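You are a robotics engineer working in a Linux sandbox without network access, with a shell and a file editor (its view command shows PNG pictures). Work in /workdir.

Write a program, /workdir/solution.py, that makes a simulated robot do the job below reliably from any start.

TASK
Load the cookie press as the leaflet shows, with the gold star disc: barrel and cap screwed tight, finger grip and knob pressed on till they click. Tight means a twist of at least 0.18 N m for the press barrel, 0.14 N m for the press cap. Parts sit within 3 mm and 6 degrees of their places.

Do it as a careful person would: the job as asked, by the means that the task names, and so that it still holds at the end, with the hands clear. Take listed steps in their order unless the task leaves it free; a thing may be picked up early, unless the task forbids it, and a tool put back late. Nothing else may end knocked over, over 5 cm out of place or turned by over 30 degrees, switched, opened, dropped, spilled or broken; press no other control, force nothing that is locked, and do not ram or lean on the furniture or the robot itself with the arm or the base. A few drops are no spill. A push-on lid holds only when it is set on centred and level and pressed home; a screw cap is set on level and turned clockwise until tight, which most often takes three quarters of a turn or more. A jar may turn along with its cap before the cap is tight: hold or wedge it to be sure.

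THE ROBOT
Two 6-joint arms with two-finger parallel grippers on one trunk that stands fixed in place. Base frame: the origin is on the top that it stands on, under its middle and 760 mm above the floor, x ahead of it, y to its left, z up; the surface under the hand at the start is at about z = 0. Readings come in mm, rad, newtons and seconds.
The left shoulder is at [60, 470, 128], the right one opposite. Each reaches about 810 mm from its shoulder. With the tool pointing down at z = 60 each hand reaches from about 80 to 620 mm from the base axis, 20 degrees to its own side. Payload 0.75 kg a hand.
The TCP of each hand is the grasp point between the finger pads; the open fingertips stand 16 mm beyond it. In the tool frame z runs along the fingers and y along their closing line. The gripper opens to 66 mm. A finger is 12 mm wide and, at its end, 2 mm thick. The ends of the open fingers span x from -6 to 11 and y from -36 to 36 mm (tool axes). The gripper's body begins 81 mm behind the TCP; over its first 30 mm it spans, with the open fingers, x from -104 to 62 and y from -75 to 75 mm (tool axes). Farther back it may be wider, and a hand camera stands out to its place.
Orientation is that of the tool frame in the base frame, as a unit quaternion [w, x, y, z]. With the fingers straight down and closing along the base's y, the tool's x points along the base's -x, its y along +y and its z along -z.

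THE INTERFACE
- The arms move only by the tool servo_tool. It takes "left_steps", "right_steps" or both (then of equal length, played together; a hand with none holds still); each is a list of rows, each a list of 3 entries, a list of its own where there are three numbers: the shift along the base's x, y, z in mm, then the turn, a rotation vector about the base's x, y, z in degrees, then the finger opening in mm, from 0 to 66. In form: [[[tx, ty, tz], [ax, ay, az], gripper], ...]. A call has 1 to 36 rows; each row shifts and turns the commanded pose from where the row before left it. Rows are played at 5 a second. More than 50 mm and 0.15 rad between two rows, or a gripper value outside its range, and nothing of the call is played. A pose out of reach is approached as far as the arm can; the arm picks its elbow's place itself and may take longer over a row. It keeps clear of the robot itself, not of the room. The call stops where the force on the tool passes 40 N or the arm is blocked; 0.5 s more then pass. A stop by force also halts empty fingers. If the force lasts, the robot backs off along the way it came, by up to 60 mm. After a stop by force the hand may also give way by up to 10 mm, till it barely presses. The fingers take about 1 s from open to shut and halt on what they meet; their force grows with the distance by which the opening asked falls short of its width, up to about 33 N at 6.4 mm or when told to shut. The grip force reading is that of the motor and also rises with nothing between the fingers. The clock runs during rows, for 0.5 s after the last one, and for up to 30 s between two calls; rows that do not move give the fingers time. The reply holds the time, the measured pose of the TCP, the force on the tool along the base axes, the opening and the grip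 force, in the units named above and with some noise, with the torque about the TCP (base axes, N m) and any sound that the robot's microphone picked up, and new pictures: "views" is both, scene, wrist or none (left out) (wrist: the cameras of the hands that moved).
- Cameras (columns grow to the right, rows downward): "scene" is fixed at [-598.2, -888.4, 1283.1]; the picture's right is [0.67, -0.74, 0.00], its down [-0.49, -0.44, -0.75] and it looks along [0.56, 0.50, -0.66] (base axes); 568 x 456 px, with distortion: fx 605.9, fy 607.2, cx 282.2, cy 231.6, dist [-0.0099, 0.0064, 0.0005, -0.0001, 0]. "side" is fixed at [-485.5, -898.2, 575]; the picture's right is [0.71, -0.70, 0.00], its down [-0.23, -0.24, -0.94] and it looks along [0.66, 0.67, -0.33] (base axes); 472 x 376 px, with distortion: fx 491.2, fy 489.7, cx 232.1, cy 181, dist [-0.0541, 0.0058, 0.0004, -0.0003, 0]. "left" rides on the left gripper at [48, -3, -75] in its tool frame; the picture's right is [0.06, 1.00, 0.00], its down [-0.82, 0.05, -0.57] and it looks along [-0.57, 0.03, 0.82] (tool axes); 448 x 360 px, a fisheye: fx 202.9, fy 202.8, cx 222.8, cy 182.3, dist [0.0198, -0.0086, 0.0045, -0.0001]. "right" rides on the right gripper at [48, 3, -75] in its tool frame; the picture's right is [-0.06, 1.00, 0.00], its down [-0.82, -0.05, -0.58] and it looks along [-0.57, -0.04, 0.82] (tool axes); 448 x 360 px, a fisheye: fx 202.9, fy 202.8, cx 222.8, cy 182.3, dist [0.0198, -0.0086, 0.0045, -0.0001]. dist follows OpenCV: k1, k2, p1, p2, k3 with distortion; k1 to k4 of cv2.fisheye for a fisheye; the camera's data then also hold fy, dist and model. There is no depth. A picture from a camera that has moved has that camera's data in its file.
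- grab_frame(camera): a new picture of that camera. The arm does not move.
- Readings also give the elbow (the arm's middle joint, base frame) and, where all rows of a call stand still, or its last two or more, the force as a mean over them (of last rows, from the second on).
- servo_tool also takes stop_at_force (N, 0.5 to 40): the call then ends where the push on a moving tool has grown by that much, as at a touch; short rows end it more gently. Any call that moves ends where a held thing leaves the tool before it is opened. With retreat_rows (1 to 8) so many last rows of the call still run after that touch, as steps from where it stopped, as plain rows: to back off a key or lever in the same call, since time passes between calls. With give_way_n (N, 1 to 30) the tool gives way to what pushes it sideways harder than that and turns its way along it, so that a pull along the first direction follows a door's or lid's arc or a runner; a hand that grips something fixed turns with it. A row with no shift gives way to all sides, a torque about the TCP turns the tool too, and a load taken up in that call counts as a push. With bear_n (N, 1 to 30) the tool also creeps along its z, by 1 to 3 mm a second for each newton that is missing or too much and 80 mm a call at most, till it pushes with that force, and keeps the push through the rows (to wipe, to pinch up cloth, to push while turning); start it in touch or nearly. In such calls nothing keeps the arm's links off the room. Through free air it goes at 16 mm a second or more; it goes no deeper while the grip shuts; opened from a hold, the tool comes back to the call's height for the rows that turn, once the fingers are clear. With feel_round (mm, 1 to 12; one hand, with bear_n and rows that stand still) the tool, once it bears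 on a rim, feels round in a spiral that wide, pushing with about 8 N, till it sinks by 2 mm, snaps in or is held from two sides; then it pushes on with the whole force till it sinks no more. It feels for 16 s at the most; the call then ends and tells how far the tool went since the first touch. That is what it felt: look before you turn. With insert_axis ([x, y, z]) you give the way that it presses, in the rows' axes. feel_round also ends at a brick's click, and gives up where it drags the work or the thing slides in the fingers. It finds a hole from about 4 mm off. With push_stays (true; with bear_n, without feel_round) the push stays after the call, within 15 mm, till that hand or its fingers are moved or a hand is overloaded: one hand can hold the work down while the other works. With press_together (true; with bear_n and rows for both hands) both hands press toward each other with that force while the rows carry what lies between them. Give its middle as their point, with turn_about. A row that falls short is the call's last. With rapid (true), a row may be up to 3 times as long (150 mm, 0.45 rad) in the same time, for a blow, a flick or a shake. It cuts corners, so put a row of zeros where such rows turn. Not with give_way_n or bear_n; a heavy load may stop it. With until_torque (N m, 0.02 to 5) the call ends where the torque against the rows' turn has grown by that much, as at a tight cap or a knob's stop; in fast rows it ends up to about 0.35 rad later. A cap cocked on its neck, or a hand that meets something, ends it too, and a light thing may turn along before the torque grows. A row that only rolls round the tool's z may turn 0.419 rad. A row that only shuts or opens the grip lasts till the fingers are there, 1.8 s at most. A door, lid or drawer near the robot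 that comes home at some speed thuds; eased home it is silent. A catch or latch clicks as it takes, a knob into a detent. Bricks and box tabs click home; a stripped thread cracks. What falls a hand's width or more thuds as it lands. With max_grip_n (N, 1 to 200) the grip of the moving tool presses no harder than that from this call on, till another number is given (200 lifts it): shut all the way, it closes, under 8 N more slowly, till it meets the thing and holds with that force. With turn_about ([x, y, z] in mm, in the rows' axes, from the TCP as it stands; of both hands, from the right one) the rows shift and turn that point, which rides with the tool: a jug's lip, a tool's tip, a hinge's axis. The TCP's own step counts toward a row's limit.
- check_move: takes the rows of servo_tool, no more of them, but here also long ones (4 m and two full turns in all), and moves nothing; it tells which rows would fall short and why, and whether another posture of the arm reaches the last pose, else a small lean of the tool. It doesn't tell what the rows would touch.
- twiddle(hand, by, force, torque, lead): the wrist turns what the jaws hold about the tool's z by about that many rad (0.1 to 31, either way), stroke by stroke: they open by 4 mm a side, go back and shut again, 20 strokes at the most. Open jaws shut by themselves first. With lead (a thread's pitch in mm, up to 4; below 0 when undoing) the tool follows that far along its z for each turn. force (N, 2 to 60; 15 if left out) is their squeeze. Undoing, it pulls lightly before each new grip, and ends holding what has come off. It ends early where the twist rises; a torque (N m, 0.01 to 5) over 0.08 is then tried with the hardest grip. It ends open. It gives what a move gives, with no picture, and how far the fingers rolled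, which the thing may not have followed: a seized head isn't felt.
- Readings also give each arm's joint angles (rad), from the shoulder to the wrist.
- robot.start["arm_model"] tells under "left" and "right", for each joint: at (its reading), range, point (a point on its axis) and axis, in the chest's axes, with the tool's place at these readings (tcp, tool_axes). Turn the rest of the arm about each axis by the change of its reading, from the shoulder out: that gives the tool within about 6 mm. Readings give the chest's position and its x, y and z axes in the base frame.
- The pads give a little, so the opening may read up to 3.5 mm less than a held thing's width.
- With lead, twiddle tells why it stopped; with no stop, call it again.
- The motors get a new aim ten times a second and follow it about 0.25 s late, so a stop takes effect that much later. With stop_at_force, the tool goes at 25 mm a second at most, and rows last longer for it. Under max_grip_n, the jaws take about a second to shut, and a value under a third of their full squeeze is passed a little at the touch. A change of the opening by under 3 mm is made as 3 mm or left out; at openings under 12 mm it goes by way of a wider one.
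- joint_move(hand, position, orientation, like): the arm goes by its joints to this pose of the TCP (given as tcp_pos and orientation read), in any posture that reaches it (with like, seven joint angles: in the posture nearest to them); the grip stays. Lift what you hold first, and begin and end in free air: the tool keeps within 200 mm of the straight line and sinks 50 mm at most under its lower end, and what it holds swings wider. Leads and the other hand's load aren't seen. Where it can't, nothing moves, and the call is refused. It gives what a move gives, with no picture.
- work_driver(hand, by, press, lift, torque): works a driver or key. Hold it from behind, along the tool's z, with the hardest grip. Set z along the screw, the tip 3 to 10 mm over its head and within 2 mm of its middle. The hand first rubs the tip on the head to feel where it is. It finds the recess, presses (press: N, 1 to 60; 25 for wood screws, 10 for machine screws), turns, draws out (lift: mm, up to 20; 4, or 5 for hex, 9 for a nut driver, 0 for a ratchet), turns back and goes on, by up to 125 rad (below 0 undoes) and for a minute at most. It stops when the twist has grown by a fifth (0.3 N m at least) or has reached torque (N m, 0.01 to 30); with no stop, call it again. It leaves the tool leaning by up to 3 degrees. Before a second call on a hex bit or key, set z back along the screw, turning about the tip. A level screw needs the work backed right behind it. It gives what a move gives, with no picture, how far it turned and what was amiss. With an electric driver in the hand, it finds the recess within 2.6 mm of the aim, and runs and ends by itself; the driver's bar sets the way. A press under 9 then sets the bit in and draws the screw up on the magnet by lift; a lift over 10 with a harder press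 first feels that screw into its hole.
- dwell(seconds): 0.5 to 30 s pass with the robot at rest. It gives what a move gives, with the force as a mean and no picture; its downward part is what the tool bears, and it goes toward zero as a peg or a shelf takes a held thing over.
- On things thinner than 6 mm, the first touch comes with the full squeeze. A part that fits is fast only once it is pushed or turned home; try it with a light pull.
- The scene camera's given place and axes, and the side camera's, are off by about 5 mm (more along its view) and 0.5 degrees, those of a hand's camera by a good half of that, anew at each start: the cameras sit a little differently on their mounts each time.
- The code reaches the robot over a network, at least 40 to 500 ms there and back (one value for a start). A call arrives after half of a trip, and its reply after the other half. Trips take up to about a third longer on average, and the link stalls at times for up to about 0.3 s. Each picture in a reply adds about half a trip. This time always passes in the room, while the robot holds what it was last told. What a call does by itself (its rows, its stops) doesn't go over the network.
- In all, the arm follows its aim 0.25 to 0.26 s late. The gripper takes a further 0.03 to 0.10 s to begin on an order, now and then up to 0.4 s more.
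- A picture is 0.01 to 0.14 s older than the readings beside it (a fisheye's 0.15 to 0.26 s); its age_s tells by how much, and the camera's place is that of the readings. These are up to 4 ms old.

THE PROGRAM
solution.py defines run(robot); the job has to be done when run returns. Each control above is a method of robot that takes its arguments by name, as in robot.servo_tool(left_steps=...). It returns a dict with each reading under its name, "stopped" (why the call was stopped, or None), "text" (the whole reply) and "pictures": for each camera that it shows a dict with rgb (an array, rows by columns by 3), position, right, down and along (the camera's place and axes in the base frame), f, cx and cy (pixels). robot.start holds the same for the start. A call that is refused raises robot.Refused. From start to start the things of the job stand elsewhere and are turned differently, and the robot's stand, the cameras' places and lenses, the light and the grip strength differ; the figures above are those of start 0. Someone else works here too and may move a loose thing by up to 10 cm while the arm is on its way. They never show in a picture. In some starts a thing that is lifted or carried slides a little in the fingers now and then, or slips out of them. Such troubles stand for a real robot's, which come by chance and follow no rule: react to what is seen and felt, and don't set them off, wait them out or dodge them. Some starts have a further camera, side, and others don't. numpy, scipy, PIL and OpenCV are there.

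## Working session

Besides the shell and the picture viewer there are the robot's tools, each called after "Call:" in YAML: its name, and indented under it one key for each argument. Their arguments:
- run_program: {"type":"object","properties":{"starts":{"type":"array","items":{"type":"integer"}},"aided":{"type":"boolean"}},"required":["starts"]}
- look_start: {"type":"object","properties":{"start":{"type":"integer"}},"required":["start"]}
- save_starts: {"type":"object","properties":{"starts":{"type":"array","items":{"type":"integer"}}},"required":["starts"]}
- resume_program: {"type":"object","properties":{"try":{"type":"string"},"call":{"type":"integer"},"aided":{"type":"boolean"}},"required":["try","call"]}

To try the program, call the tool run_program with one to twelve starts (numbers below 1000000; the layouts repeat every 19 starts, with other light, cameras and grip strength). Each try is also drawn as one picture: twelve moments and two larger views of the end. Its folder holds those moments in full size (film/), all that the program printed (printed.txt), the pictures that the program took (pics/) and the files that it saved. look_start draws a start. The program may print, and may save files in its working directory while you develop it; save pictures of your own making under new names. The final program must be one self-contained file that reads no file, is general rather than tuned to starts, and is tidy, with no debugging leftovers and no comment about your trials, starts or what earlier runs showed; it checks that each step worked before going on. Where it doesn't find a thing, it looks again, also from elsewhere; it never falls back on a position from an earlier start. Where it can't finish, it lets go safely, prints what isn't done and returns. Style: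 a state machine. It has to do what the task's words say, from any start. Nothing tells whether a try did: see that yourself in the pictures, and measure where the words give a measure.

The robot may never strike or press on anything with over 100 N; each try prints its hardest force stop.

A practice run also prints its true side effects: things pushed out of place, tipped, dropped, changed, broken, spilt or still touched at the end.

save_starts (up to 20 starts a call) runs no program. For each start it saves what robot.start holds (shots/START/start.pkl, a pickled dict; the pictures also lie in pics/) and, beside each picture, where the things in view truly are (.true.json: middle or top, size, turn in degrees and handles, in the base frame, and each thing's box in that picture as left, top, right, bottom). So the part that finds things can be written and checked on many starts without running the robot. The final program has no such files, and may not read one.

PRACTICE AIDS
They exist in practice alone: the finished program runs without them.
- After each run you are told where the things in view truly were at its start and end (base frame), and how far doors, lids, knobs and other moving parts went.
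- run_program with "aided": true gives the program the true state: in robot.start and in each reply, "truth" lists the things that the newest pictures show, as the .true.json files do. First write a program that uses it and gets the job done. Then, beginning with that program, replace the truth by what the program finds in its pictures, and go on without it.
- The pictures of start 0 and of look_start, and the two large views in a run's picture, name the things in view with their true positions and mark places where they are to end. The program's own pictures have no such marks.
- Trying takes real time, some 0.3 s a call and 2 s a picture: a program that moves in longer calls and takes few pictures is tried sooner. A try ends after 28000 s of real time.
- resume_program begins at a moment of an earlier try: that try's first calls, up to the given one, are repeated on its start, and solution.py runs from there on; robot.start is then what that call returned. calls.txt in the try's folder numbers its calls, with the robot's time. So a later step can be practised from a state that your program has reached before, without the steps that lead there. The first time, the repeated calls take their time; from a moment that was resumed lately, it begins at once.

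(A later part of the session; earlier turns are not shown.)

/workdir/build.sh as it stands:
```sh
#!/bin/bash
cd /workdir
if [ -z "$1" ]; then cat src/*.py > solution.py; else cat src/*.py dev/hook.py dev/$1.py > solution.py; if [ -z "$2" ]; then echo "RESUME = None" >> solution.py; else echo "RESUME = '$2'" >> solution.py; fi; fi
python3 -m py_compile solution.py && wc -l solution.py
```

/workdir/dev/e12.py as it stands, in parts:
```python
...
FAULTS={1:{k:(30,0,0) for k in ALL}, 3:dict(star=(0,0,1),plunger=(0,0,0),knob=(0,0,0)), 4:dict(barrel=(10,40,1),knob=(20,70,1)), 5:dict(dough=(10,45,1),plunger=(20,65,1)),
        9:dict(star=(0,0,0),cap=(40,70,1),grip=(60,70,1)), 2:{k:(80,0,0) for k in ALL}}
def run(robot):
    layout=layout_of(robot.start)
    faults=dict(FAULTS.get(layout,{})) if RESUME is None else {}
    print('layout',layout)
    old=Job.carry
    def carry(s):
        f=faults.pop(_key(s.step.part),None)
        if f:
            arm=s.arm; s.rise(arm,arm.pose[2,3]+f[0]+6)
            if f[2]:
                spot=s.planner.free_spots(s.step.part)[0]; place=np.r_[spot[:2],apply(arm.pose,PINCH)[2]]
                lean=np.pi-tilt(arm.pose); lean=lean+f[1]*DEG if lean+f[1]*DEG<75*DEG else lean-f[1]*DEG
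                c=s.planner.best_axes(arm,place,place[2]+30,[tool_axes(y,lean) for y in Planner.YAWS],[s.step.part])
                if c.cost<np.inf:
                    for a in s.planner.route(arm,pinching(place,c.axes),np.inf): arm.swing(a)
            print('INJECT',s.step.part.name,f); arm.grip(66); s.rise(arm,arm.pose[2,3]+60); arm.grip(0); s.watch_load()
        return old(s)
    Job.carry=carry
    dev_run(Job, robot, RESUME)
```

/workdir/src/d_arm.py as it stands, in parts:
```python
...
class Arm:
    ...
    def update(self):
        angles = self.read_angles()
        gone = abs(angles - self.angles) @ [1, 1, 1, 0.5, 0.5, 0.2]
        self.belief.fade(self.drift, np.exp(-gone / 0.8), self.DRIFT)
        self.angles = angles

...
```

```bash
cd /workdir/dev; export OMP_NUM_THREADS=1; cat slips.py | head -30; python3 slips.py '0[12][0129]*' 2>&1 | cut -c1-220 | tail -40
```

```text
from lib import *
for f in sorted(glob.glob(f'/workdir/runs/{sys.argv[1]}/dbg.txt')):
    txt=open(f).read()
    if 'left the tool' not in txt and 'INJECT' not in txt: continue
    run=f.split('/')[-2]; log=getlog(run); LK=list(looks(run)); ev=[(int(l.split()[0]),'inj' if 'INJECT' in l else 'REAL') for l in txt.split('\n') if 'SAYS' in l and ('left the tool' in l or 'INJECT' in l)]
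    for n,kind in ev:
        b=[L for L in LK if L['call']<=n][-1]; k=b['step']; a=next((L for L in LK if L['call']>n+3 and k in L['fresh']),None); r=log[n-first_call(run)][2]; sd=b['side']
        tb=b['true'][k]; ta=a and a['true'][k]
        print(run[4:],kind,n,k,'from',fmt(tb['centre'],0),'t%d'%tb['tilt'],'hand',fmt(log[b['call']-1][2].get(sd+'_tcp_pos',[0]),0),'->',fmt(r.get(sd+'_tcp_pos',[0]),0),'yaw %d lean %d'%(heading(-b['tool'][:3,0])/DEG,180-tilt(b['tool'])/DEG),'w',r.get(sd+'_gripper_width'),'| to',ta and (fmt(ta['centre'],0),'t%d'%ta['tilt'],'dir %d'%(heading(np.subtract(ta['centre'],tb['centre']))/DEG)))
start21 REAL 319 cap from [178 -66 26] t0 hand [182 -69 42] -> [182 -69 64] yaw -59 lean 0 w 0.0 | to None
start23 REAL 343 cap from [153 -6 51] t1 hand [149 -10 74] -> [149 10 128] yaw -59 lean 1 w 0.0 | to ('[152 15 26]', 't0', 'dir 92')
start24 REAL 188 dough from [307 224 79] t0 hand [304 220 112] -> [290 180 157] yaw -59 lean 0 w 21.3 | to ('[357 205 33]', 't90', 'dir -20')
start51 REAL 538 knob from [271 -102 55] t1 hand [272 -97 74] -> [272 -96 181] yaw -59 lean 19 w 0.0 | to ('[287 -210 17]', 't3', 'dir -81')
start53 REAL 327 cap from [174 -6 52] t1 hand [170 -9 78] -> [170 -9 178] yaw -71 lean 0 w 0.0 | to ('[156 -12 26]', 't0', 'dir -161')
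start55 REAL 192 dough from [204 244 51] t0 hand [206 248 84] -> [205 245 116] yaw -60 lean 0 w 21.4 | to ('[249 275 33]', 't90', 'dir 34')
start55 REAL 285 dough from [192 202 33] t90 hand [211 192 45] -> [211 192 73] yaw -36 lean 40 w 19.8 | to ('[200 197 33]', 't90', 'dir -32')
start58 inj 28 star from [130 149 49] t0 hand [136 156 62] -> [136 156 97] yaw -23 lean 0 w 48.5 | to ('[128 147 21]', 't0', 'dir -135')
start58 inj 100 barrel from [270 189 95] t1 hand [273 193 107] -> [273 192 142] yaw -47 lean 0 w 49.8 | to ('[449 303 26]', 't90', 'dir 32')
start59 inj 30 star from [147 144 48] t0 hand [154 143 60] -> [155 141 146] yaw -24 lean 0 w 48.5 | to ('[143 143 21]', 't0', 'dir -165')
start59 inj 95 barrel from [290 169 96] t1 hand [295 168 107] -> [296 166 193] yaw -48 lean 0 w 49.9 | to ('[291 169 70]', 't0', 'dir 0')
start59 inj 248 dough from [254 253 78] t0 hand [259 252 109] -> [261 251 195] yaw -60 lean 0 w 36.5 | to ('[207 245 33]', 't90', 'dir -170')
start59 inj 399 plunger from [309 -71 91] t1 hand [310 -72 114] -> [310 -73 202] yaw -72 lean 18 w 8.6 | to ('[225 -39 26]', 't100', 'dir 159')
start60 inj 31 star from [117 140 51] t0 hand [122 132 66] -> [175 158 72] yaw -23 lean 0 w 48.5 | to ('[169 165 13]', 't0', 'dir 25')
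start60 REAL 69 star from [192 206 13] t0 hand [190 192 34] -> [190 194 58] yaw 23 lean 20 w 0.0 | to ('[192 209 13]', 't0', 'dir 90')
start60 inj 336 plunger from [278 -71 87] t1 hand [277 -76 116] -> [277 -77 121] yaw -72 lean 18 w 8.6 | to ('[278 -70 66]', 't0', 'dir 90')
start60 REAL 420 cap from [147 -66 49] t1 hand [148 -76 71] -> [149 -75 164] yaw -60 lean 1 w 0.0 | to ('[145 -68 26]', 't0', 'dir -135')
start60 inj 721 knob from [244 -156 57] t0 hand [236 -162 83] -> [236 -161 91] yaw -35 lean 29 w 34.2 | to ('[143 -118 27]', 't67', 'dir 159')
start61 inj 75 barrel from [278 223 95] t1 hand [275 217 109] -> [229 211 133] yaw -59 lean 0 w 50.0 | to ('[216 230 38]', 't90', 'dir 173')
start61 inj 718 knob from [245 -100 50] t1 hand [244 -101 73] -> [305 96 99] yaw -60 lean 19 w 34.0 | to ('[238 16 28]', 't180', 'dir 93')
start62 inj 202 dough from [309 224 78] t0 hand [306 221 112] -> [283 149 136] yaw -59 lean 0 w 36.9 | to ('[290 164 33]', 't90', 'dir -107')
start62 inj 351 plunger from [279 -102 94] t0 hand [279 -100 125] -> [258 150 137] yaw -71 lean 20 w 9.0 | to ('[246 131 26]', 't100', 'dir 98')
start66 inj 29 star from [160 173 50] t0 hand [159 168 64] -> [160 168 70] yaw -35 lean 0 w 48.6 | to ('[158 174 21]', 't0', 'dir 153')
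start66 inj 335 cap from [171 -35 48] t1 hand [168 -44 70] -> [237 -41 114] yaw -60 lean 1 w 20.7 | to ('[300 -9 26]', 't0', 'dir 11')
start66 inj 498 grip from [328 68 41] t1 hand [326 64 52] -> [316 39 114] yaw 103 lean 20 w 31.6 | to ('[274 3 18]', 't0', 'dir -129')
```

```bash
cd /workdir/dev; python3 - <<'EOF'
s=open('e12.py').read()
i=s.index('FAULTS=');j=s.index('def run')
s=s[:i]+s[j:]
s=s.replace("faults=dict(FAULTS.get(layout,{})) if RESUME is None else {}","""R=np.random.default_rng(int(abs(sum(robot.start['left_tcp_pos']))*10))
    faults={k:(R.uniform(0,45),0,0) for k in ['knob',['barrel','dough','plunger'][layout%3],['cap','grip'][layout%2]]} if RESUME is None else {}
    if layout in (4,7,11) and faults: faults.update({k:(R.uniform(20,60),70,1) for k in ('cap','grip','knob')})""")
open('e13.py','w').write(s)
EOF
cd /workdir; ./build.sh e13
```

```text
2088 solution.py
```

Call:
run_program:
  starts: [76,78,80,82,83,84,86,87,89,90,92,93]
  aided: true

```text
start 76: the program ran to its end; ended at 1501 s after 911 calls; force stops 0; side effects: none; picture: runs/023_start76/film.png
truly, at the start (base frame, mm): cookie press foot middle [212.0, 17.0, 26.0], turned -97.0 degrees; star disc middle [161.0, 125.0, 21.0], turned -97.0 degrees; dough log middle [288.0, 209.0, 51.0], turned -97.0 degrees; press plunger middle [276.0, -117.0, 66.0], turned -97.0 degrees; press barrel middle [307.0, 121.0, 70.0], turned -97.0 degrees; press cap middle [149.0, -85.0, 26.0], turned -97.0 degrees; finger grip middle [317.0, 4.0, 18.0], turned -97.0 degrees; plunger knob middle [226.0, -191.0, 28.0], turned -97.0 degrees; bottle stopper middle [402.0, 380.0, 305.0], turned 15.0 degrees; glass water bottle middle [402.0, 380.0, 153.0], turned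 15.0 degrees; beach stone middle [538.0, 329.0, 162.0], turned 41.0 degrees; beach stone middle [542.0, 375.0, 160.0], turned -156.0 degrees; baking board middle [232.0, 15.0, 10.0], turned -97.0 degrees; glass globe vase middle [568.0, 325.0, 122.0], turned -5.0 degrees; beach stone middle [584.0, 394.0, 149.0], turned -57.0 degrees; clover disc middle [172.0, 214.0, 21.0], turned -97.0 degrees
truly, at the end (base frame, mm): cookie press foot middle [203.0, 37.0, 26.0], turned -140.0 degrees; star disc middle [204.0, 37.0, 25.0], turned -179.0 degrees; dough log middle [203.0, 38.0, 65.0], turned -150.0 degrees; press plunger middle [204.0, 37.0, 158.0], turned -130.0 degrees; press barrel middle [203.0, 37.0, 83.0], turned -2.0 degrees; press cap middle [203.0, 37.0, 143.0], turned -90.0 degrees; finger grip middle [203.0, 37.0, 151.0], turned -72.0 degrees; plunger knob middle [132.0, -107.0, 28.0], turned -134.0 degrees; orange half middle [317.0, -390.0, 28.0], turned -5.0 degrees; orange half middle [260.0, -350.0, 28.0], turned -5.0 degrees; fruit plate middle [276.0, -386.0, 11.0], turned -5.0 degrees; orange half middle [253.0, -419.0, 28.0], turned -5.0 degrees; bottle stopper middle [402.0, 380.0, 305.0], turned 15.0 degrees; juice glass middle [541.0, -371.0, 54.0], turned -95.0 degrees; clover disc middle [173.0, 214.0, 21.0], turned -97.0 degrees; citrus press middle [542.0, -371.0, 111.0], turned -95.0 degrees
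truly, parts that move: wire bail turns from 0 (shut) to 115 (open) degrees: 0 at the start, 0 to 0 on the way, 0 at the end; citrus press lever turns from -6 (shut) to 100 (open) degrees: 100 at the start, 100 to 100 on the way, 100 at the end
layout 0
74 INJECT barrel (13.640241731665055, 0, 0)
77 Setback: the barrel fell out of the fingers.
113 Setback: the barrel slid in the fingers.
169 Setback: the barrel slid in the fingers.
469 INJECT cap (31.028392080438138, 0, 0)
472 Setback: the cap fell out of the fingers.
635 Setback: the finger grip isn't where it was.
736 INJECT knob (8.02383666053473, 0, 0)
739 Setback: the knob fell out of the fingers.
754 Setback: the knob isn't where it seemed to be.
768 Setback: the knob isn't where it seemed to be.
782 Setback: the knob isn't where it seemed to be.
814 Setback: the right hand can't reach its goal.
851 Setback: the knob isn't where it was.
885 Setback: the right arm stopped in row 16 (right hand): the held thing left the tool; the commanded pose is now the measured one.
907 Setback: the knob isn't where it was.
911 Not done: the knob isn't fitted.

start 78: the program ran to its end; ended at 1197 s after 786 calls; force stops 0; side effects: none; picture: runs/023_start78/film.png
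truly, at the start (base frame, mm): cookie press foot middle [221.0, 48.0, 26.0], turned -86.0 degrees; star disc middle [148.0, 143.0, 21.0], turned -86.0 degrees; dough log middle [256.0, 251.0, 51.0], turned -86.0 degrees; press plunger middle [309.0, -71.0, 66.0], turned -86.0 degrees; press barrel middle [292.0, 168.0, 70.0], turned -86.0 degrees; press cap middle [179.0, -66.0, 26.0], turned -86.0 degrees; finger grip middle [325.0, 55.0, 18.0], turned -86.0 degrees; plunger knob middle [275.0, -154.0, 28.0], turned -86.0 degrees; wire bail middle [354.0, 442.0, 299.0], turned to 0.0 degrees (shut 0.0, open 115.0); bottle stopper middle [354.0, 442.0, 305.0], turned 22.0 degrees; beach stone middle [495.0, 408.0, 162.0], turned 48.0 degrees; glass water bottle middle [354.0, 442.0, 153.0], turned 22.0 degrees; beach stone middle [522.0, 363.0, 162.0], turned 111.0 degrees; beach stone middle [527.0, 393.0, 145.0], turned -104.0 degrees; beach stone middle [533.0, 478.0, 149.0], turned -49.0 degrees; cup of rice middle [339.0, -504.0, 26.0], turned 2.0 degrees
truly, at the end (base frame, mm): cookie press foot middle [212.0, 66.0, 26.0], turned -135.0 degrees; star disc middle [211.0, 65.0, 25.0], turned 174.0 degrees; dough log middle [212.0, 67.0, 65.0], turned -121.0 degrees; press plunger middle [212.0, 67.0, 158.0], turned -107.0 degrees; press barrel middle [212.0, 66.0, 83.0], turned -7.0 degrees; press cap middle [212.0, 66.0, 143.0], turned 12.0 degrees; finger grip middle [212.0, 66.0, 151.0], turned 94.0 degrees; plunger knob middle [308.0, 26.0, 27.0], turned -176.0 degrees; orange half middle [304.0, -370.0, 28.0], turned 2.0 degrees; orange half middle [302.0, -300.0, 28.0], turned 2.0 degrees; orange half middle [364.0, -333.0, 28.0], turned 2.0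 degrees; fruit plate middle [323.0, -334.0, 11.0], turned 2.0 degrees; cup of rice middle [339.0, -504.0, 26.0], turned 2.0 degrees; bottle stopper middle [354.0, 442.0, 305.0], turned 22.0 degrees; wire bail middle [354.0, 442.0, 299.0], turned to 0.0 degrees (shut 0.0, open 115.0); clover disc middle [142.0, 232.0, 21.0], turned -86.0 degrees
truly, parts that move: wire bail turns from 0 (shut) to 115 (open) degrees: 0 at the start, 0 to 0 on the way, 0 at the end
layout 2
282 INJECT plunger (23.950580700210253, 0, 0)
285 Setback: the plunger fell out of the fingers.
379 INJECT cap (9.069854542090955, 0, 0)
382 Setback: the cap fell out of the fingers.
642 INJECT knob (18.73528090975256, 0, 0)
645 Setback: the knob fell out of the fingers.
664 Setback: the knob isn't where it was.
740 Setback: the knob is out of reach.
754 Setback: the knob is out of reach.
768 Setback: the knob is out of reach.
782 Setback: the knob is out of reach.
786 Not done: the knob isn't fitted.

start 80: the program ran to its end; ended at 1372 s after 874 calls; force stops 0; side effects: none; picture: runs/023_start80/film.png
truly, at the start (base frame, mm): cookie press foot middle [202.0, 104.0, 26.0], turned -89.0 degrees; star disc middle [136.0, 203.0, 21.0], turned -89.0 degrees; dough log middle [250.0, 305.0, 51.0], turned -89.0 degrees; press plunger middle [283.0, -20.0, 66.0], turned -89.0 degrees; press barrel middle [281.0, 220.0, 70.0], turned -89.0 degrees; press cap middle [153.0, -7.0, 26.0], turned -89.0 degrees; finger grip middle [307.0, 105.0, 18.0], turned -89.0 degrees; plunger knob middle [244.0, -101.0, 28.0], turned -89.0 degrees; wire bail middle [346.0, 463.0, 299.0], turned to 0.0 degrees (shut 0.0, open 115.0); bottle stopper middle [346.0, 463.0, 305.0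], turned 21.0 degrees; cream jug middle [473.0, -570.0, 73.0], turned -159.0 degrees; glass water bottle middle [346.0, 463.0, 153.0], turned 21.0 degrees; cup of rice middle [312.0, -482.0, 26.0], turned 1.0 degrees; orange half middle [341.0, -312.0, 28.0], turned 1.0 degrees; orange half middle [280.0, -347.0, 28.0], turned 1.0 degrees; walnut middle [308.0, -632.0, 23.0], turned 91.0 degrees
truly, at the end (base frame, mm): cookie press foot middle [196.0, 113.0, 26.0], turned -158.0 degrees; star disc middle [196.0, 113.0, 25.0], turned 151.0 degrees; dough log middle [194.0, 113.0, 65.0], turned -9.0 degrees; press plunger middle [196.0, 114.0, 158.0], turned -105.0 degrees; press barrel middle [196.0, 113.0, 83.0], turned -24.0 degrees; press cap middle [196.0, 113.0, 143.0], turned 155.0 degrees; finger grip middle [196.0, 113.0, 151.0], turned 93.0 degrees; plunger knob middle [196.0, 114.0, 216.0], turned -116.0 degrees; orange half middle [280.0, -347.0, 28.0], turned 1.0 degrees; cup of rice middle [312.0, -482.0, 26.0], turned 1.0 degrees; bottle stopper middle [346.0, 463.0, 305.0], turned 21.0 degrees; wire bail middle [346.0, 463.0, 299.0], turned to 0.0 degrees (shut 0.0, open 115.0); orange half middle [341.0, -312.0, 28.0], turned 1.0 degrees; fruit plate middle [300.0, -312.0, 11.0], turned 1.0 degrees; orange half middle [280.0, -277.0, 28.0], turned 1.0 degrees; clover disc middle [135.0, 293.0, 21.0], turned -89.0 degrees
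truly, parts that move: wire bail turns from 0 (shut) to 115 (open) degrees: 0 at the start, 0 to 0 on the way, 0 at the end
layout 4
197 INJECT dough (14.408182987231548, 0, 0)
200 Setback: the dough fell out of the fingers.
444 INJECT cap (22.836984947101303, 70, 1)
447 Setback: the cap fell out of the fingers.
613 INJECT finger grip (30.562432032214595, 70, 1)
616 Setback: the finger grip fell out of the fingers.
726 INJECT knob (28.669139055852465, 70, 1)
729 Setback: the knob fell out of the fingers.

start 82: the program ran to its end; ended at 1269 s after 760 calls; force stops 0; side effects: none; picture: runs/023_start82/film.png
truly, at the start (base frame, mm): cookie press foot middle [222.0, 95.0, 26.0], turned -84.0 degrees; star disc middle [147.0, 188.0, 21.0], turned -84.0 degrees; dough log middle [251.0, 300.0, 51.0], turned -84.0 degrees; press plunger middle [315.0, -21.0, 66.0], turned -84.0 degrees; press barrel middle [290.0, 218.0, 70.0], turned -84.0 degrees; press cap middle [184.0, -19.0, 26.0], turned -84.0 degrees; finger grip middle [326.0, 106.0, 18.0], turned -84.0 degrees; plunger knob middle [283.0, -104.0, 28.0], turned -84.0 degrees; wire bail middle [333.0, 463.0, 299.0], turned to 0.0 degrees (shut 0.0, open 115.0); bottle stopper middle [333.0, 463.0, 305.0], turned 27.0 degrees; beach stone middle [445.0, 457.0, 163.0], turned -162.0 degrees; glass water bottle middle [333.0, 463.0, 153.0], turned 27.0 degrees; baking board middle [242.0, 98.0, 10.0], turned -84.0 degrees; glass globe vase middle [507.0, 444.0, 122.0], turned 7.0 degrees; pine cone middle [397.0, 619.0, 40.0], turned 7.0 degrees; cut glass bowl middle [409.0, 647.0, 55.0], turned 7.0 degrees
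truly, at the end (base frame, mm): cookie press foot middle [212.0, 123.0, 26.0], turned -138.0 degrees; star disc middle [212.0, 124.0, 25.0], turned -175.0 degrees; dough log middle [212.0, 122.0, 65.0], turned -118.0 degrees; press plunger middle [212.0, 122.0, 158.0], turned -116.0 degrees; press barrel middle [212.0, 123.0, 83.0], turned -16.0 degrees; press cap middle [212.0, 123.0, 143.0], turned 19.0 degrees; finger grip middle [212.0, 123.0, 151.0], turned 93.0 degrees; plunger knob middle [212.0, 122.0, 216.0], turned 68.0 degrees; orange half middle [355.0, -350.0, 28.0], turned 7.0 degrees; bottle stopper middle [333.0, 463.0, 305.0], turned 27.0 degrees; wire bail middle [333.0, 463.0, 299.0], turned to 0.0 degrees (shut 0.0, open 115.0); orange half middle [347.0, -281.0, 28.0], turned 7.0 degrees; cup of rice middle [402.0, -480.0, 26.0], turned 7.0 degrees; fruit plate middle [371.0, -313.0, 11.0], turned 7.0 degrees; orange half middle [412.0, -308.0, 28.0], turned 7.0 degrees; clover disc middle [138.0, 277.0, 21.0], turned -84.0 degrees
truly, parts that move: wire bail turns from 0 (shut) to 115 (open) degrees: 0 at the start, 0 to 0 on the way, 0 at the end
layout 6
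69 INJECT barrel (14.45917991981651, 0, 0)
72 Setback: the barrel fell out of the fingers.
348 INJECT cap (3.185817018247414, 0, 0)
351 Setback: the cap fell out of the fingers.
604 INJECT knob (36.86915003356122, 0, 0)
607 Setback: the knob fell out of the fingers.

start 83: the program ran to its end; ended at 1511 s after 964 calls; force stops 0; side effects: none; picture: runs/023_start83/film.png
truly, at the start (base frame, mm): cookie press foot middle [209.0, 10.0, 26.0], turned -96.0 degrees; star disc middle [155.0, 117.0, 21.0], turned -96.0 degrees; dough log middle [281.0, 203.0, 51.0], turned -96.0 degrees; press plunger middle [274.0, -123.0, 66.0], turned -96.0 degrees; press barrel middle [301.0, 115.0, 70.0], turned -96.0 degrees; press cap middle [147.0, -94.0, 26.0], turned -96.0 degrees; finger grip middle [313.0, -2.0, 18.0], turned -96.0 degrees; plunger knob middle [226.0, -198.0, 28.0], turned -96.0 degrees; bottle stopper middle [396.0, 378.0, 305.0], turned 16.0 degrees; wire bail middle [396.0, 378.0, 299.0], turned to 0.0 degrees (shut 0.0, open 115.0); baking board middle [229.0, 8.0, 10.0], turned -96.0 degrees; glass water bottle middle [396.0, 378.0, 153.0], turned 16.0 degrees; beach stone middle [554.0, 281.0, 162.0], turned 105.0 degrees; beach stone middle [562.0, 310.0, 145.0], turned -110.0 degrees; beach stone middle [575.0, 229.0, 130.0], turned 2.0 degrees; clover disc middle [165.0, 206.0, 21.0], turned -96.0 degrees
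truly, at the end (base frame, mm): cookie press foot middle [201.0, 26.0, 26.0], turned -179.0 degrees; star disc middle [201.0, 26.0, 25.0], turned 144.0 degrees; dough log middle [200.0, 26.0, 65.0], turned -145.0 degrees; press plunger middle [200.0, 25.0, 158.0], turned -124.0 degrees; press barrel middle [201.0, 26.0, 83.0], turned -41.0 degrees; press cap middle [201.0, 26.0, 143.0], turned 176.0 degrees; finger grip middle [201.0, 26.0, 151.0], turned 103.0 degrees; plunger knob middle [200.0, 25.0, 216.0], turned -136.0 degrees; orange half middle [257.0, -424.0, 28.0], turned -5.0 degrees; orange half middle [321.0, -394.0, 28.0], turned -4.0 degrees; orange half middle [263.0, -354.0, 28.0], turned -4.0 degrees; fruit plate middle [280.0, -391.0, 11.0], turned -4.0 degrees; bottle stopper middle [396.0, 378.0, 305.0], turned 16.0 degrees; wire bail middle [396.0, 378.0, 299.0], turned to 0.0 degrees (shut 0.0, open 115.0); cup of rice middle [277.0, -561.0, 26.0], turned -4.0 degrees; clover disc middle [165.0, 206.0, 21.0], turned -96.0 degrees
truly, parts that move: wire bail turns from 0 (shut) to 115 (open) degrees: 0 at the start, 0 to 0 on the way, 0 at the end
layout 7
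72 Setback: the barrel slid in the fingers.
258 INJECT dough (17.850713931892663, 0, 0)
261 Setback: the dough fell out of the fingers.
412 INJECT cap (58.34762080724997, 70, 1)
415 Setback: the cap fell out of the fingers.
447 Setback: the left arm stopped in row 5 (left hand): the held thing left the tool; the commanded pose is now the measured one.
613 INJECT finger grip (55.629873385064855, 70, 1)
616 Setback: the finger grip fell out of the fingers.
757 INJECT knob (57.28160763263172, 70, 1)
760 Setback: the knob fell out of the fingers.

start 84: the program ran to its end; ended at 1007 s after 718 calls; force stops 0; side effects: none; picture: runs/023_start84/film.png
truly, at the start (base frame, mm): cookie press foot middle [188.0, 112.0, 26.0], turned -79.0 degrees; star disc middle [105.0, 198.0, 21.0], turned -79.0 degrees; dough log middle [199.0, 318.0, 51.0], turned -79.0 degrees; press plunger middle [290.0, 5.0, 66.0], turned -79.0 degrees; press barrel middle [245.0, 240.0, 70.0], turned -79.0 degrees; press cap middle [160.0, -5.0, 26.0], turned -79.0 degrees; finger grip middle [291.0, 132.0, 18.0], turned -79.0 degrees; plunger knob middle [266.0, -82.0, 28.0], turned -79.0 degrees; cup of rice middle [376.0, -441.0, 26.0], turned 9.0 degrees; cream jug middle [548.0, -506.0, 73.0], turned -151.0 degrees; walnut middle [354.0, -575.0, 23.0], turned -141.0 degrees; walnut middle [393.0, -590.0, 23.0], turned 99.0 degrees; nut bowl middle [369.0, -594.0, 21.0], turned 9.0 degrees; beach stone middle [372.0, 437.0, 143.0], turned -31.0 degrees; walnut middle [360.0, -616.0, 23.0], turned -21.0 degrees; beach stone middle [419.0, 423.0, 145.0], turned 167.0 degrees
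truly, at the end (base frame, mm): cookie press foot middle [182.0, 128.0, 26.0], turned -115.0 degrees; star disc middle [183.0, 129.0, 25.0], turned -163.0 degrees; dough log middle [182.0, 127.0, 65.0], turned -118.0 degrees; press plunger middle [182.0, 129.0, 158.0], turned -96.0 degrees; press barrel middle [182.0, 128.0, 83.0], turned 21.0 degrees; press cap middle [182.0, 128.0, 143.0], turned 33.0 degrees; finger grip middle [182.0, 128.0, 151.0], turned -58.0 degrees; plunger knob middle [182.0, 129.0, 216.0], turned -81.0 degrees; cup of rice middle [376.0, -441.0, 26.0], turned 9.0 degrees; orange half middle [326.0, -312.0, 28.0], turned 9.0 degrees; orange half middle [315.0, -243.0, 28.0], turned 9.0 degrees; fruit plate middle [341.0, -274.0, 11.0], turned 9.0 degrees; orange half middle [381.0, -268.0, 28.0], turned 9.0 degrees; clover disc middle [88.0, 286.0, 21.0], turned -79.0 degrees; walnut middle [354.0, -575.0, 23.0], turned -141.0 degrees; beach stone middle [372.0, 437.0, 143.0], turned -31.0 degrees
layout 8
252 INJECT plunger (9.87572073052646, 0, 0)
255 Setback: the plunger fell out of the fingers.
329 Setback: the cap isn't where it was.
357 INJECT cap (35.044336934297135, 0, 0)
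360 Setback: the cap fell out of the fingers.
615 INJECT knob (5.613427619854667, 0, 0)
618 Setback: the knob fell out of the fingers.

start 86: the program ran to its end; ended at 1399 s after 842 calls; force stops 0; side effects: none; picture: runs/023_start86/film.png
truly, at the start (base frame, mm): cookie press foot middle [180.0, 79.0, 26.0], turned -90.0 degrees; star disc middle [115.0, 179.0, 21.0], turned -90.0 degrees; dough log middle [230.0, 279.0, 51.0], turned -90.0 degrees; press plunger middle [260.0, -46.0, 66.0], turned -90.0 degrees; press barrel middle [260.0, 194.0, 70.0], turned -90.0 degrees; press cap middle [130.0, -31.0, 26.0], turned -90.0 degrees; finger grip middle [285.0, 79.0, 18.0], turned -90.0 degrees; plunger knob middle [220.0, -126.0, 28.0], turned -90.0 degrees; bottle stopper middle [318.0, 473.0, 305.0], turned 22.0 degrees; wire bail middle [318.0, 473.0, 299.0], turned to 0.0 degrees (shut 0.0, open 115.0); cream jug middle [469.0, -557.0, 73.0], turned -158.0 degrees; cup of rice middle [306.0, -473.0, 26.0], turned 2.0 degrees; orange half middle [330.0, -302.0, 28.0], turned 2.0 degrees; orange half middle [271.0, -339.0, 28.0], turned 2.0 degrees; walnut middle [305.0, -623.0, 23.0], turned 92.0 degrees; walnut middle [268.0, -603.0, 23.0], turned -148.0 degrees
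truly, at the end (base frame, mm): cookie press foot middle [180.0, 88.0, 26.0], turned -118.0 degrees; star disc middle [180.0, 89.0, 25.0], turned -167.0 degrees; dough log middle [178.0, 88.0, 65.0], turned -108.0 degrees; press plunger middle [179.0, 88.0, 158.0], turned -97.0 degrees; press barrel middle [180.0, 88.0, 83.0], turned 17.0 degrees; press cap middle [180.0, 88.0, 143.0], turned 61.0 degrees; finger grip middle [180.0, 88.0, 151.0], turned 92.0 degrees; plunger knob middle [179.0, 88.0, 216.0], turned -42.0 degrees; orange half middle [271.0, -339.0, 28.0], turned 2.0 degrees; cup of rice middle [306.0, -473.0, 26.0], turned 2.0 degrees; orange half middle [330.0, -302.0, 28.0], turned 2.0 degrees; fruit plate middle [290.0, -303.0, 11.0], turned 2.0 degrees; orange half middle [268.0, -269.0, 28.0], turned 2.0 degrees; clover disc middle [115.0, 269.0, 21.0], turned -90.0 degrees; walnut middle [268.0, -603.0, 23.0], turned -148.0 degrees; cream jug middle [469.0, -557.0, 73.0], turned -158.0 degrees
truly, parts that move: wire bail turns from 0 (shut) to 115 (open) degrees: 0 at the start, 0 to 0 on the way, 0 at the end
layout 10
202 INJECT dough (11.799953205110878, 0, 0)
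205 Setback: the dough fell out of the fingers.
367 INJECT cap (1.3578268115899355, 0, 0)
370 Setback: the cap fell out of the fingers.
636 INJECT knob (18.614744278126647, 0, 0)
639 Setback: the knob fell out of the fingers.
654 Setback: the knob isn't where it seemed to be.
669 Setback: the knob isn't where it was.
742 Setback: the knob isn't where it was.

start 87: the program ran to its end; ended at 1942 s after 1017 calls; force stops 0; side effects: none; picture: runs/023_start87/film.png
truly, at the start (base frame, mm): cookie press foot middle [190.0, 114.0, 26.0], turned -93.0 degrees; star disc middle [129.0, 217.0, 21.0], turned -93.0 degrees; dough log middle [249.0, 311.0, 51.0], turned -93.0 degrees; press plunger middle [263.0, -15.0, 66.0], turned -93.0 degrees; press barrel middle [275.0, 225.0, 70.0], turned -93.0 degrees; press cap middle [134.0, 6.0, 26.0], turned -93.0 degrees; finger grip middle [294.0, 109.0, 18.0], turned -93.0 degrees; plunger knob middle [220.0, -93.0, 28.0], turned -93.0 degrees; wire bail middle [348.0, 466.0, 299.0], turned to 0.0 degrees (shut 0.0, open 115.0); bottle stopper middle [348.0, 466.0, 305.0], turned 18.0 degrees; cream jug middle [427.0, -572.0, 73.0], turned -162.0 degrees; glass water bottle middle [348.0, 466.0, 153.0], turned 18.0 degrees; beach stone middle [486.0, 423.0, 162.0], turned 44.0 degrees; beach stone middle [487.0, 469.0, 160.0], turned -153.0 degrees; cup of rice middle [270.0, -477.0, 26.0], turned -2.0 degrees; beach stone middle [510.0, 377.0, 162.0], turned 107.0 degrees
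truly, at the end (base frame, mm): cookie press foot middle [187.0, 125.0, 26.0], turned -142.0 degrees; star disc middle [186.0, 125.0, 25.0], turned -178.0 degrees; dough log middle [186.0, 127.0, 65.0], turned -122.0 degrees; press plunger middle [187.0, 125.0, 158.0], turned -118.0 degrees; press barrel middle [187.0, 125.0, 83.0], turned -9.0 degrees; press cap middle [187.0, 125.0, 143.0], turned 129.0 degrees; finger grip middle [187.0, 125.0, 151.0], turned 122.0 degrees; plunger knob middle [187.0, 125.0, 216.0], turned 168.0 degrees; orange half middle [245.0, -340.0, 28.0], turned -2.0 degrees; cup of rice middle [270.0, -477.0, 26.0], turned -2.0 degrees; orange half middle [307.0, -308.0, 28.0], turned -2.0 degrees; wire bail middle [348.0, 466.0, 299.0], turned to 0.0 degrees (shut 0.0, open 115.0); bottle stopper middle [348.0, 466.0, 305.0], turned 18.0 degrees; fruit plate middle [266.0, -306.0, 11.0], turned -2.0 degrees; orange half middle [247.0, -271.0, 28.0], turned -2.0 degrees; clover disc middle [134.0, 306.0, 21.0], turned -93.0 degrees
truly, parts that move: wire bail turns from 0 (shut) to 115 (open) degrees: 0 at the start, 0 to 0 on the way, 0 at the end
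layout 11
72 Setback: the barrel slid in the fingers.
302 INJECT plunger (12.476434287680515, 0, 0)
305 Setback: the plunger fell out of the fingers.
390 INJECT cap (33.01262891166891, 70, 1)
393 Setback: the cap fell out of the fingers.
561 INJECT finger grip (32.74701224869581, 70, 1)
564 Setback: the finger grip fell out of the fingers.
682 INJECT knob (35.43083335809282, 70, 1)
685 Setback: the knob fell out of the fingers.

start 89: the program ran to its end; ended at 1030 s after 677 calls; force stops 0; side effects: none; picture: runs/023_start89/film.png
truly, at the start (base frame, mm): cookie press foot middle [212.0, 99.0, 26.0], turned -84.0 degrees; star disc middle [137.0, 191.0, 21.0], turned -84.0 degrees; dough log middle [241.0, 303.0, 51.0], turned -84.0 degrees; press plunger middle [304.0, -18.0, 66.0], turned -84.0 degrees; press barrel middle [280.0, 221.0, 70.0], turned -84.0 degrees; press cap middle [173.0, -16.0, 26.0], turned -84.0 degrees; finger grip middle [316.0, 109.0, 18.0], turned -84.0 degrees; plunger knob middle [272.0, -101.0, 28.0], turned -84.0 degrees; bottle stopper middle [315.0, 466.0, 305.0], turned 27.0 degrees; wire bail middle [315.0, 466.0, 299.0], turned to 0.0 degrees (shut 0.0, open 115.0); cup of rice middle [386.0, -477.0, 26.0], turned 7.0 degrees; beach stone middle [459.0, 446.0, 162.0], turned 53.0 degrees; orange half middle [339.0, -347.0, 28.0], turned 7.0 degrees; cream jug middle [556.0, -547.0, 73.0], turned -153.0 degrees; beach stone middle [489.0, 403.0, 162.0], turned 116.0 degrees; walnut middle [360.0, -610.0, 23.0], turned -143.0 degrees
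truly, at the end (base frame, mm): cookie press foot middle [208.0, 108.0, 26.0], turned -160.0 degrees; star disc middle [208.0, 108.0, 25.0], turned 163.0 degrees; dough log middle [208.0, 108.0, 65.0], turned -101.0 degrees; press plunger middle [209.0, 108.0, 158.0], turned -89.0 degrees; press barrel middle [208.0, 108.0, 83.0], turned -25.0 degrees; press cap middle [208.0, 108.0, 143.0], turned 47.0 degrees; finger grip middle [208.0, 108.0, 151.0], turned -45.0 degrees; plunger knob middle [209.0, 108.0, 216.0], turned -86.0 degrees; orange half middle [339.0, -347.0, 28.0], turned 7.0 degrees; bottle stopper middle [315.0, 466.0, 305.0], turned 27.0 degrees; cup of rice middle [386.0, -477.0, 26.0], turned 7.0 degrees; orange half middle [331.0, -277.0, 28.0], turned 7.0 degrees; fruit plate middle [355.0, -310.0, 11.0], turned 7.0 degrees; orange half middle [395.0, -305.0, 28.0], turned 7.0 degrees; clover disc middle [128.0, 281.0, 21.0], turned -84.0 degrees; glass water bottle middle [315.0, 466.0, 153.0], turned 27.0 degrees
truly, parts that move: wire bail turns from 0 (shut) to 115 (open) degrees: 0 at the start, 0 to 0 on the way, 0 at the end
layout 13
192 INJECT dough (17.047608933740193, 0, 0)
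195 Setback: the dough fell out of the fingers.
469 INJECT finger grip (43.45556650973944, 0, 0)
472 Setback: the finger grip fell out of the fingers.
578 INJECT knob (14.10477045922488, 0, 0)
581 Setback: the knob fell out of the fingers.

start 90: the program ran to its end; ended at 1046 s after 639 calls; force stops 0; side effects: none; picture: runs/023_start90/film.png
truly, at the start (base frame, mm): cookie press foot middle [179.0, 99.0, 26.0], turned -91.0 degrees; star disc middle [116.0, 200.0, 21.0], turned -91.0 degrees; dough log middle [233.0, 298.0, 51.0], turned -91.0 degrees; press plunger middle [257.0, -28.0, 66.0], turned -91.0 degrees; press barrel middle [262.0, 212.0, 70.0], turned -91.0 degrees; press cap middle [127.0, -10.0, 26.0], turned -91.0 degrees; finger grip middle [284.0, 97.0, 18.0], turned -91.0 degrees; plunger knob middle [215.0, -107.0, 28.0], turned -91.0 degrees; bottle stopper middle [330.0, 485.0, 305.0], turned 20.0 degrees; wire bail middle [330.0, 485.0, 299.0], turned to 0.0 degrees (shut 0.0, open 115.0); glass water bottle middle [330.0, 485.0, 153.0], turned 20.0 degrees; baking board middle [199.0, 98.0, 10.0], turned -91.0 degrees; beach stone middle [495.0, 400.0, 162.0], turned 109.0 degrees; beach stone middle [501.0, 430.0, 145.0], turned -106.0 degrees; beach stone middle [509.0, 514.0, 149.0], turned -51.0 degrees; beach stone middle [540.0, 395.0, 156.0], turned 72.0 degrees
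truly, at the end (base frame, mm): cookie press foot middle [175.0, 116.0, 26.0], turned -146.0 degrees; star disc middle [176.0, 115.0, 25.0], turned 178.0 degrees; dough log middle [173.0, 117.0, 65.0], turned -124.0 degrees; press plunger middle [175.0, 117.0, 158.0], turned -124.0 degrees; press barrel middle [175.0, 116.0, 83.0], turned -12.0 degrees; press cap middle [175.0, 116.0, 143.0], turned 36.0 degrees; finger grip middle [175.0, 116.0, 151.0], turned 96.0 degrees; plunger knob middle [387.0, -43.0, 15.0], turned -169.0 degrees; cup of rice middle [284.0, -460.0, 26.0], turned 0.0 degrees; orange half middle [254.0, -325.0, 28.0], turned 0.0 degrees; baking board middle [199.0, 98.0, 10.0], turned -91.0 degrees; orange half middle [315.0, -290.0, 28.0], turned 0.0 degrees; orange half middle [254.0, -255.0, 28.0], turned 0.0 degrees; fruit plate middle [274.0, -290.0, 11.0], turned 0.0 degrees; juice glass middle [536.0, -251.0, 54.0], turned -90.0 degrees; cream jug middle [444.0, -551.0, 73.0], turned -160.0 degrees
truly, parts that move: wire bail turns from 0 (shut) to 115 (open) degrees: 0 at the start, 0 to 0 on the way, 0 at the end
layout 14
257 INJECT plunger (33.00272357068018, 0, 0)
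260 Setback: the plunger fell out of the fingers.
350 INJECT cap (32.06200702940155, 0, 0)
353 Setback: the cap fell out of the fingers.
370 Setback: the cap isn't where it was.
622 INJECT knob (38.30685119200182, 0, 0)
625 Setback: the knob fell out of the fingers.
639 it__
    board = np.median(picture.sample(pixels[picture.shows(pixels)], picture.colour), 0)
                      ~~~~~~~~~~~~~~^^^^^^^^^^^^^^^^^^^^^^^^^^^^^^^^^^^^^^^^^^^^^^^
  File "solution.py", line 355, in sample
    grid = pixels.reshape(-1, pixels.shape[-2], 2).astype(np.float32)
           ~~~~~~~~~~~~~~^^^^^^^^^^^^^^^^^^^^^^^^^
ValueError: cannot reshape array of size 0 into shape (0,2)

start 92: the program ran to its end; ended at 1029 s after 709 calls; force stops 0; side effects: none; picture: runs/023_start92/film.png
truly, at the start (base frame, mm): cookie press foot middle [250.0, 108.0, 26.0], turned -96.0 degrees; star disc middle [197.0, 215.0, 21.0], turned -96.0 degrees; dough log middle [322.0, 301.0, 51.0], turned -96.0 degrees; press plunger middle [316.0, -25.0, 66.0], turned -96.0 degrees; press barrel middle [343.0, 214.0, 70.0], turned -96.0 degrees; press cap middle [188.0, 4.0, 26.0], turned -96.0 degrees; finger grip middle [355.0, 97.0, 18.0], turned -96.0 degrees; plunger knob middle [267.0, -100.0, 28.0], turned -96.0 degrees; bottle stopper middle [435.0, 455.0, 305.0], turned 14.0 degrees; wire bail middle [435.0, 455.0, 299.0], turned to 0.0 degrees (shut 0.0, open 115.0); cream jug middle [435.0, -587.0, 73.0], turned -166.0 degrees; cup of rice middle [286.0, -479.0, 26.0], turned -6.0 degrees; orange half middle [335.0, -314.0, 28.0], turned -6.0 degrees; orange half middle [270.0, -342.0, 28.0], turned -6.0 degrees; fruit plate middle [294.0, -309.0, 11.0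], turned -6.0 degrees; walnut middle [263.0, -628.0, 23.0], turned 84.0 degrees
truly, at the end (base frame, mm): cookie press foot middle [238.0, 114.0, 26.0], turned -180.0 degrees; star disc middle [238.0, 113.0, 25.0], turned 156.0 degrees; dough log middle [235.0, 115.0, 65.0], turned -130.0 degrees; press plunger middle [237.0, 115.0, 158.0], turned -124.0 degrees; press barrel middle [238.0, 114.0, 83.0], turned -32.0 degrees; press cap middle [238.0, 114.0, 143.0], turned 39.0 degrees; finger grip middle [238.0, 114.0, 151.0], turned -45.0 degrees; plunger knob middle [237.0, 115.0, 216.0], turned -98.0 degrees; orange half middle [270.0, -342.0, 28.0], turned -6.0 degrees; cup of rice middle [286.0, -479.0, 26.0], turned -6.0 degrees; orange half middle [335.0, -314.0, 28.0], turned -6.0 degrees; bottle stopper middle [435.0, 455.0, 305.0], turned 14.0 degrees; wire bail middle [435.0, 455.0, 299.0], turned to 0.0 degrees (shut 0.0, open 115.0); fruit plate middle [294.0, -309.0, 11.0], turned -6.0 degrees; orange half middle [278.0, -272.0, 28.0], turned -6.0 degrees; clover disc middle [207.0, 304.0, 21.0], turned -96.0 degrees
truly, parts that move: wire bail turns from 0 (shut) to 115 (open) degrees: 0 at the start, 0 to 0 on the way, 0 at the end
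layout 16
194 INJECT dough (44.754949119829334, 0, 0)
197 Setback: the dough fell out of the fingers.
359 INJECT cap (38.93279628538838, 0, 0)
362 Setback: the cap fell out of the fingers.
606 INJECT knob (12.826364648572985, 0, 0)
609 Setback: the knob fell out of the fingers.

start 93: the program ran to its end; ended at 983 s after 710 calls; force stops 0; side effects: none; picture: runs/023_start93/film.png
truly, at the start (base frame, mm): cookie press foot middle [190.0, 40.0, 26.0], turned -80.0 degrees; star disc middle [109.0, 127.0, 21.0], turned -80.0 degrees; dough log middle [205.0, 245.0, 51.0], turned -80.0 degrees; press plunger middle [290.0, -70.0, 66.0], turned -80.0 degrees; press barrel middle [249.0, 167.0, 70.0], turned -80.0 degrees; press cap middle [160.0, -77.0, 26.0], turned -80.0 degrees; finger grip middle [293.0, 58.0, 18.0], turned -80.0 degrees; plunger knob middle [265.0, -155.0, 28.0], turned -80.0 degrees; wire bail middle [279.0, 419.0, 299.0], turned to 0.1 degrees (shut 0.0, open 115.0); bottle stopper middle [279.0, 419.0, 305.0], turned 28.0 degrees; beach stone middle [422.0, 407.0, 162.0], turned 56.0 degrees; beach stone middle [413.0, 452.0, 160.0], turned -141.0 degrees; beach stone middle [455.0, 366.0, 162.0], turned 120.0 degrees; beach stone middle [421.0, 346.0, 145.0], turned 170.0 degrees; beach stone middle [456.0, 396.0, 145.0], turned -95.0 degrees; beach stone middle [448.0, 481.0, 149.0], turned -41.0 degrees
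truly, at the end (base frame, mm): cookie press foot middle [177.0, 56.0, 26.0], turned -176.0 degrees; star disc middle [176.0, 56.0, 25.0], turned 137.0 degrees; dough log middle [176.0, 57.0, 65.0], turned -163.0 degrees; press plunger middle [177.0, 56.0, 158.0], turned -149.0 degrees; press barrel middle [177.0, 56.0, 83.0], turned -40.0 degrees; press cap middle [177.0, 56.0, 143.0], turned -132.0 degrees; finger grip middle [177.0, 56.0, 151.0], turned -59.0 degrees; plunger knob middle [177.0, 56.0, 216.0], turned -58.0 degrees; orange half middle [353.0, -392.0, 28.0], turned 11.0 degrees; orange half middle [340.0, -323.0, 28.0], turned 11.0 degrees; wire bail middle [279.0, 419.0, 299.0], turned to 0.1 degrees (shut 0.0, open 115.0); bottle stopper middle [279.0, 419.0, 305.0], turned 28.0 degrees; fruit plate middle [366.0, -354.0, 11.0], turned 11.0 degrees; orange half middle [406.0, -346.0, 28.0], turned 11.0 degrees; cup of rice middle [407.0, -519.0, 26.0], turned 11.0 degrees; clover disc middle [93.0, 215.0, 21.0], turned -80.0 degrees
truly, parts that move: wire bail turns from 0 (shut) to 115 (open) degrees: 0.1 at the start, 0.1 to 0.1 on the way, 0.1 at the end
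layout 17
261 INJECT plunger (9.739477820664659, 0, 0)
264 Setback: the plunger fell out of the fingers.
496 INJECT finger grip (25.929291137259852, 0, 0)
499 Setback: the finger grip fell out of the fingers.
610 INJECT knob (44.436198098607925, 0, 0)
613 Setback: the knob fell out of the fingers.
```

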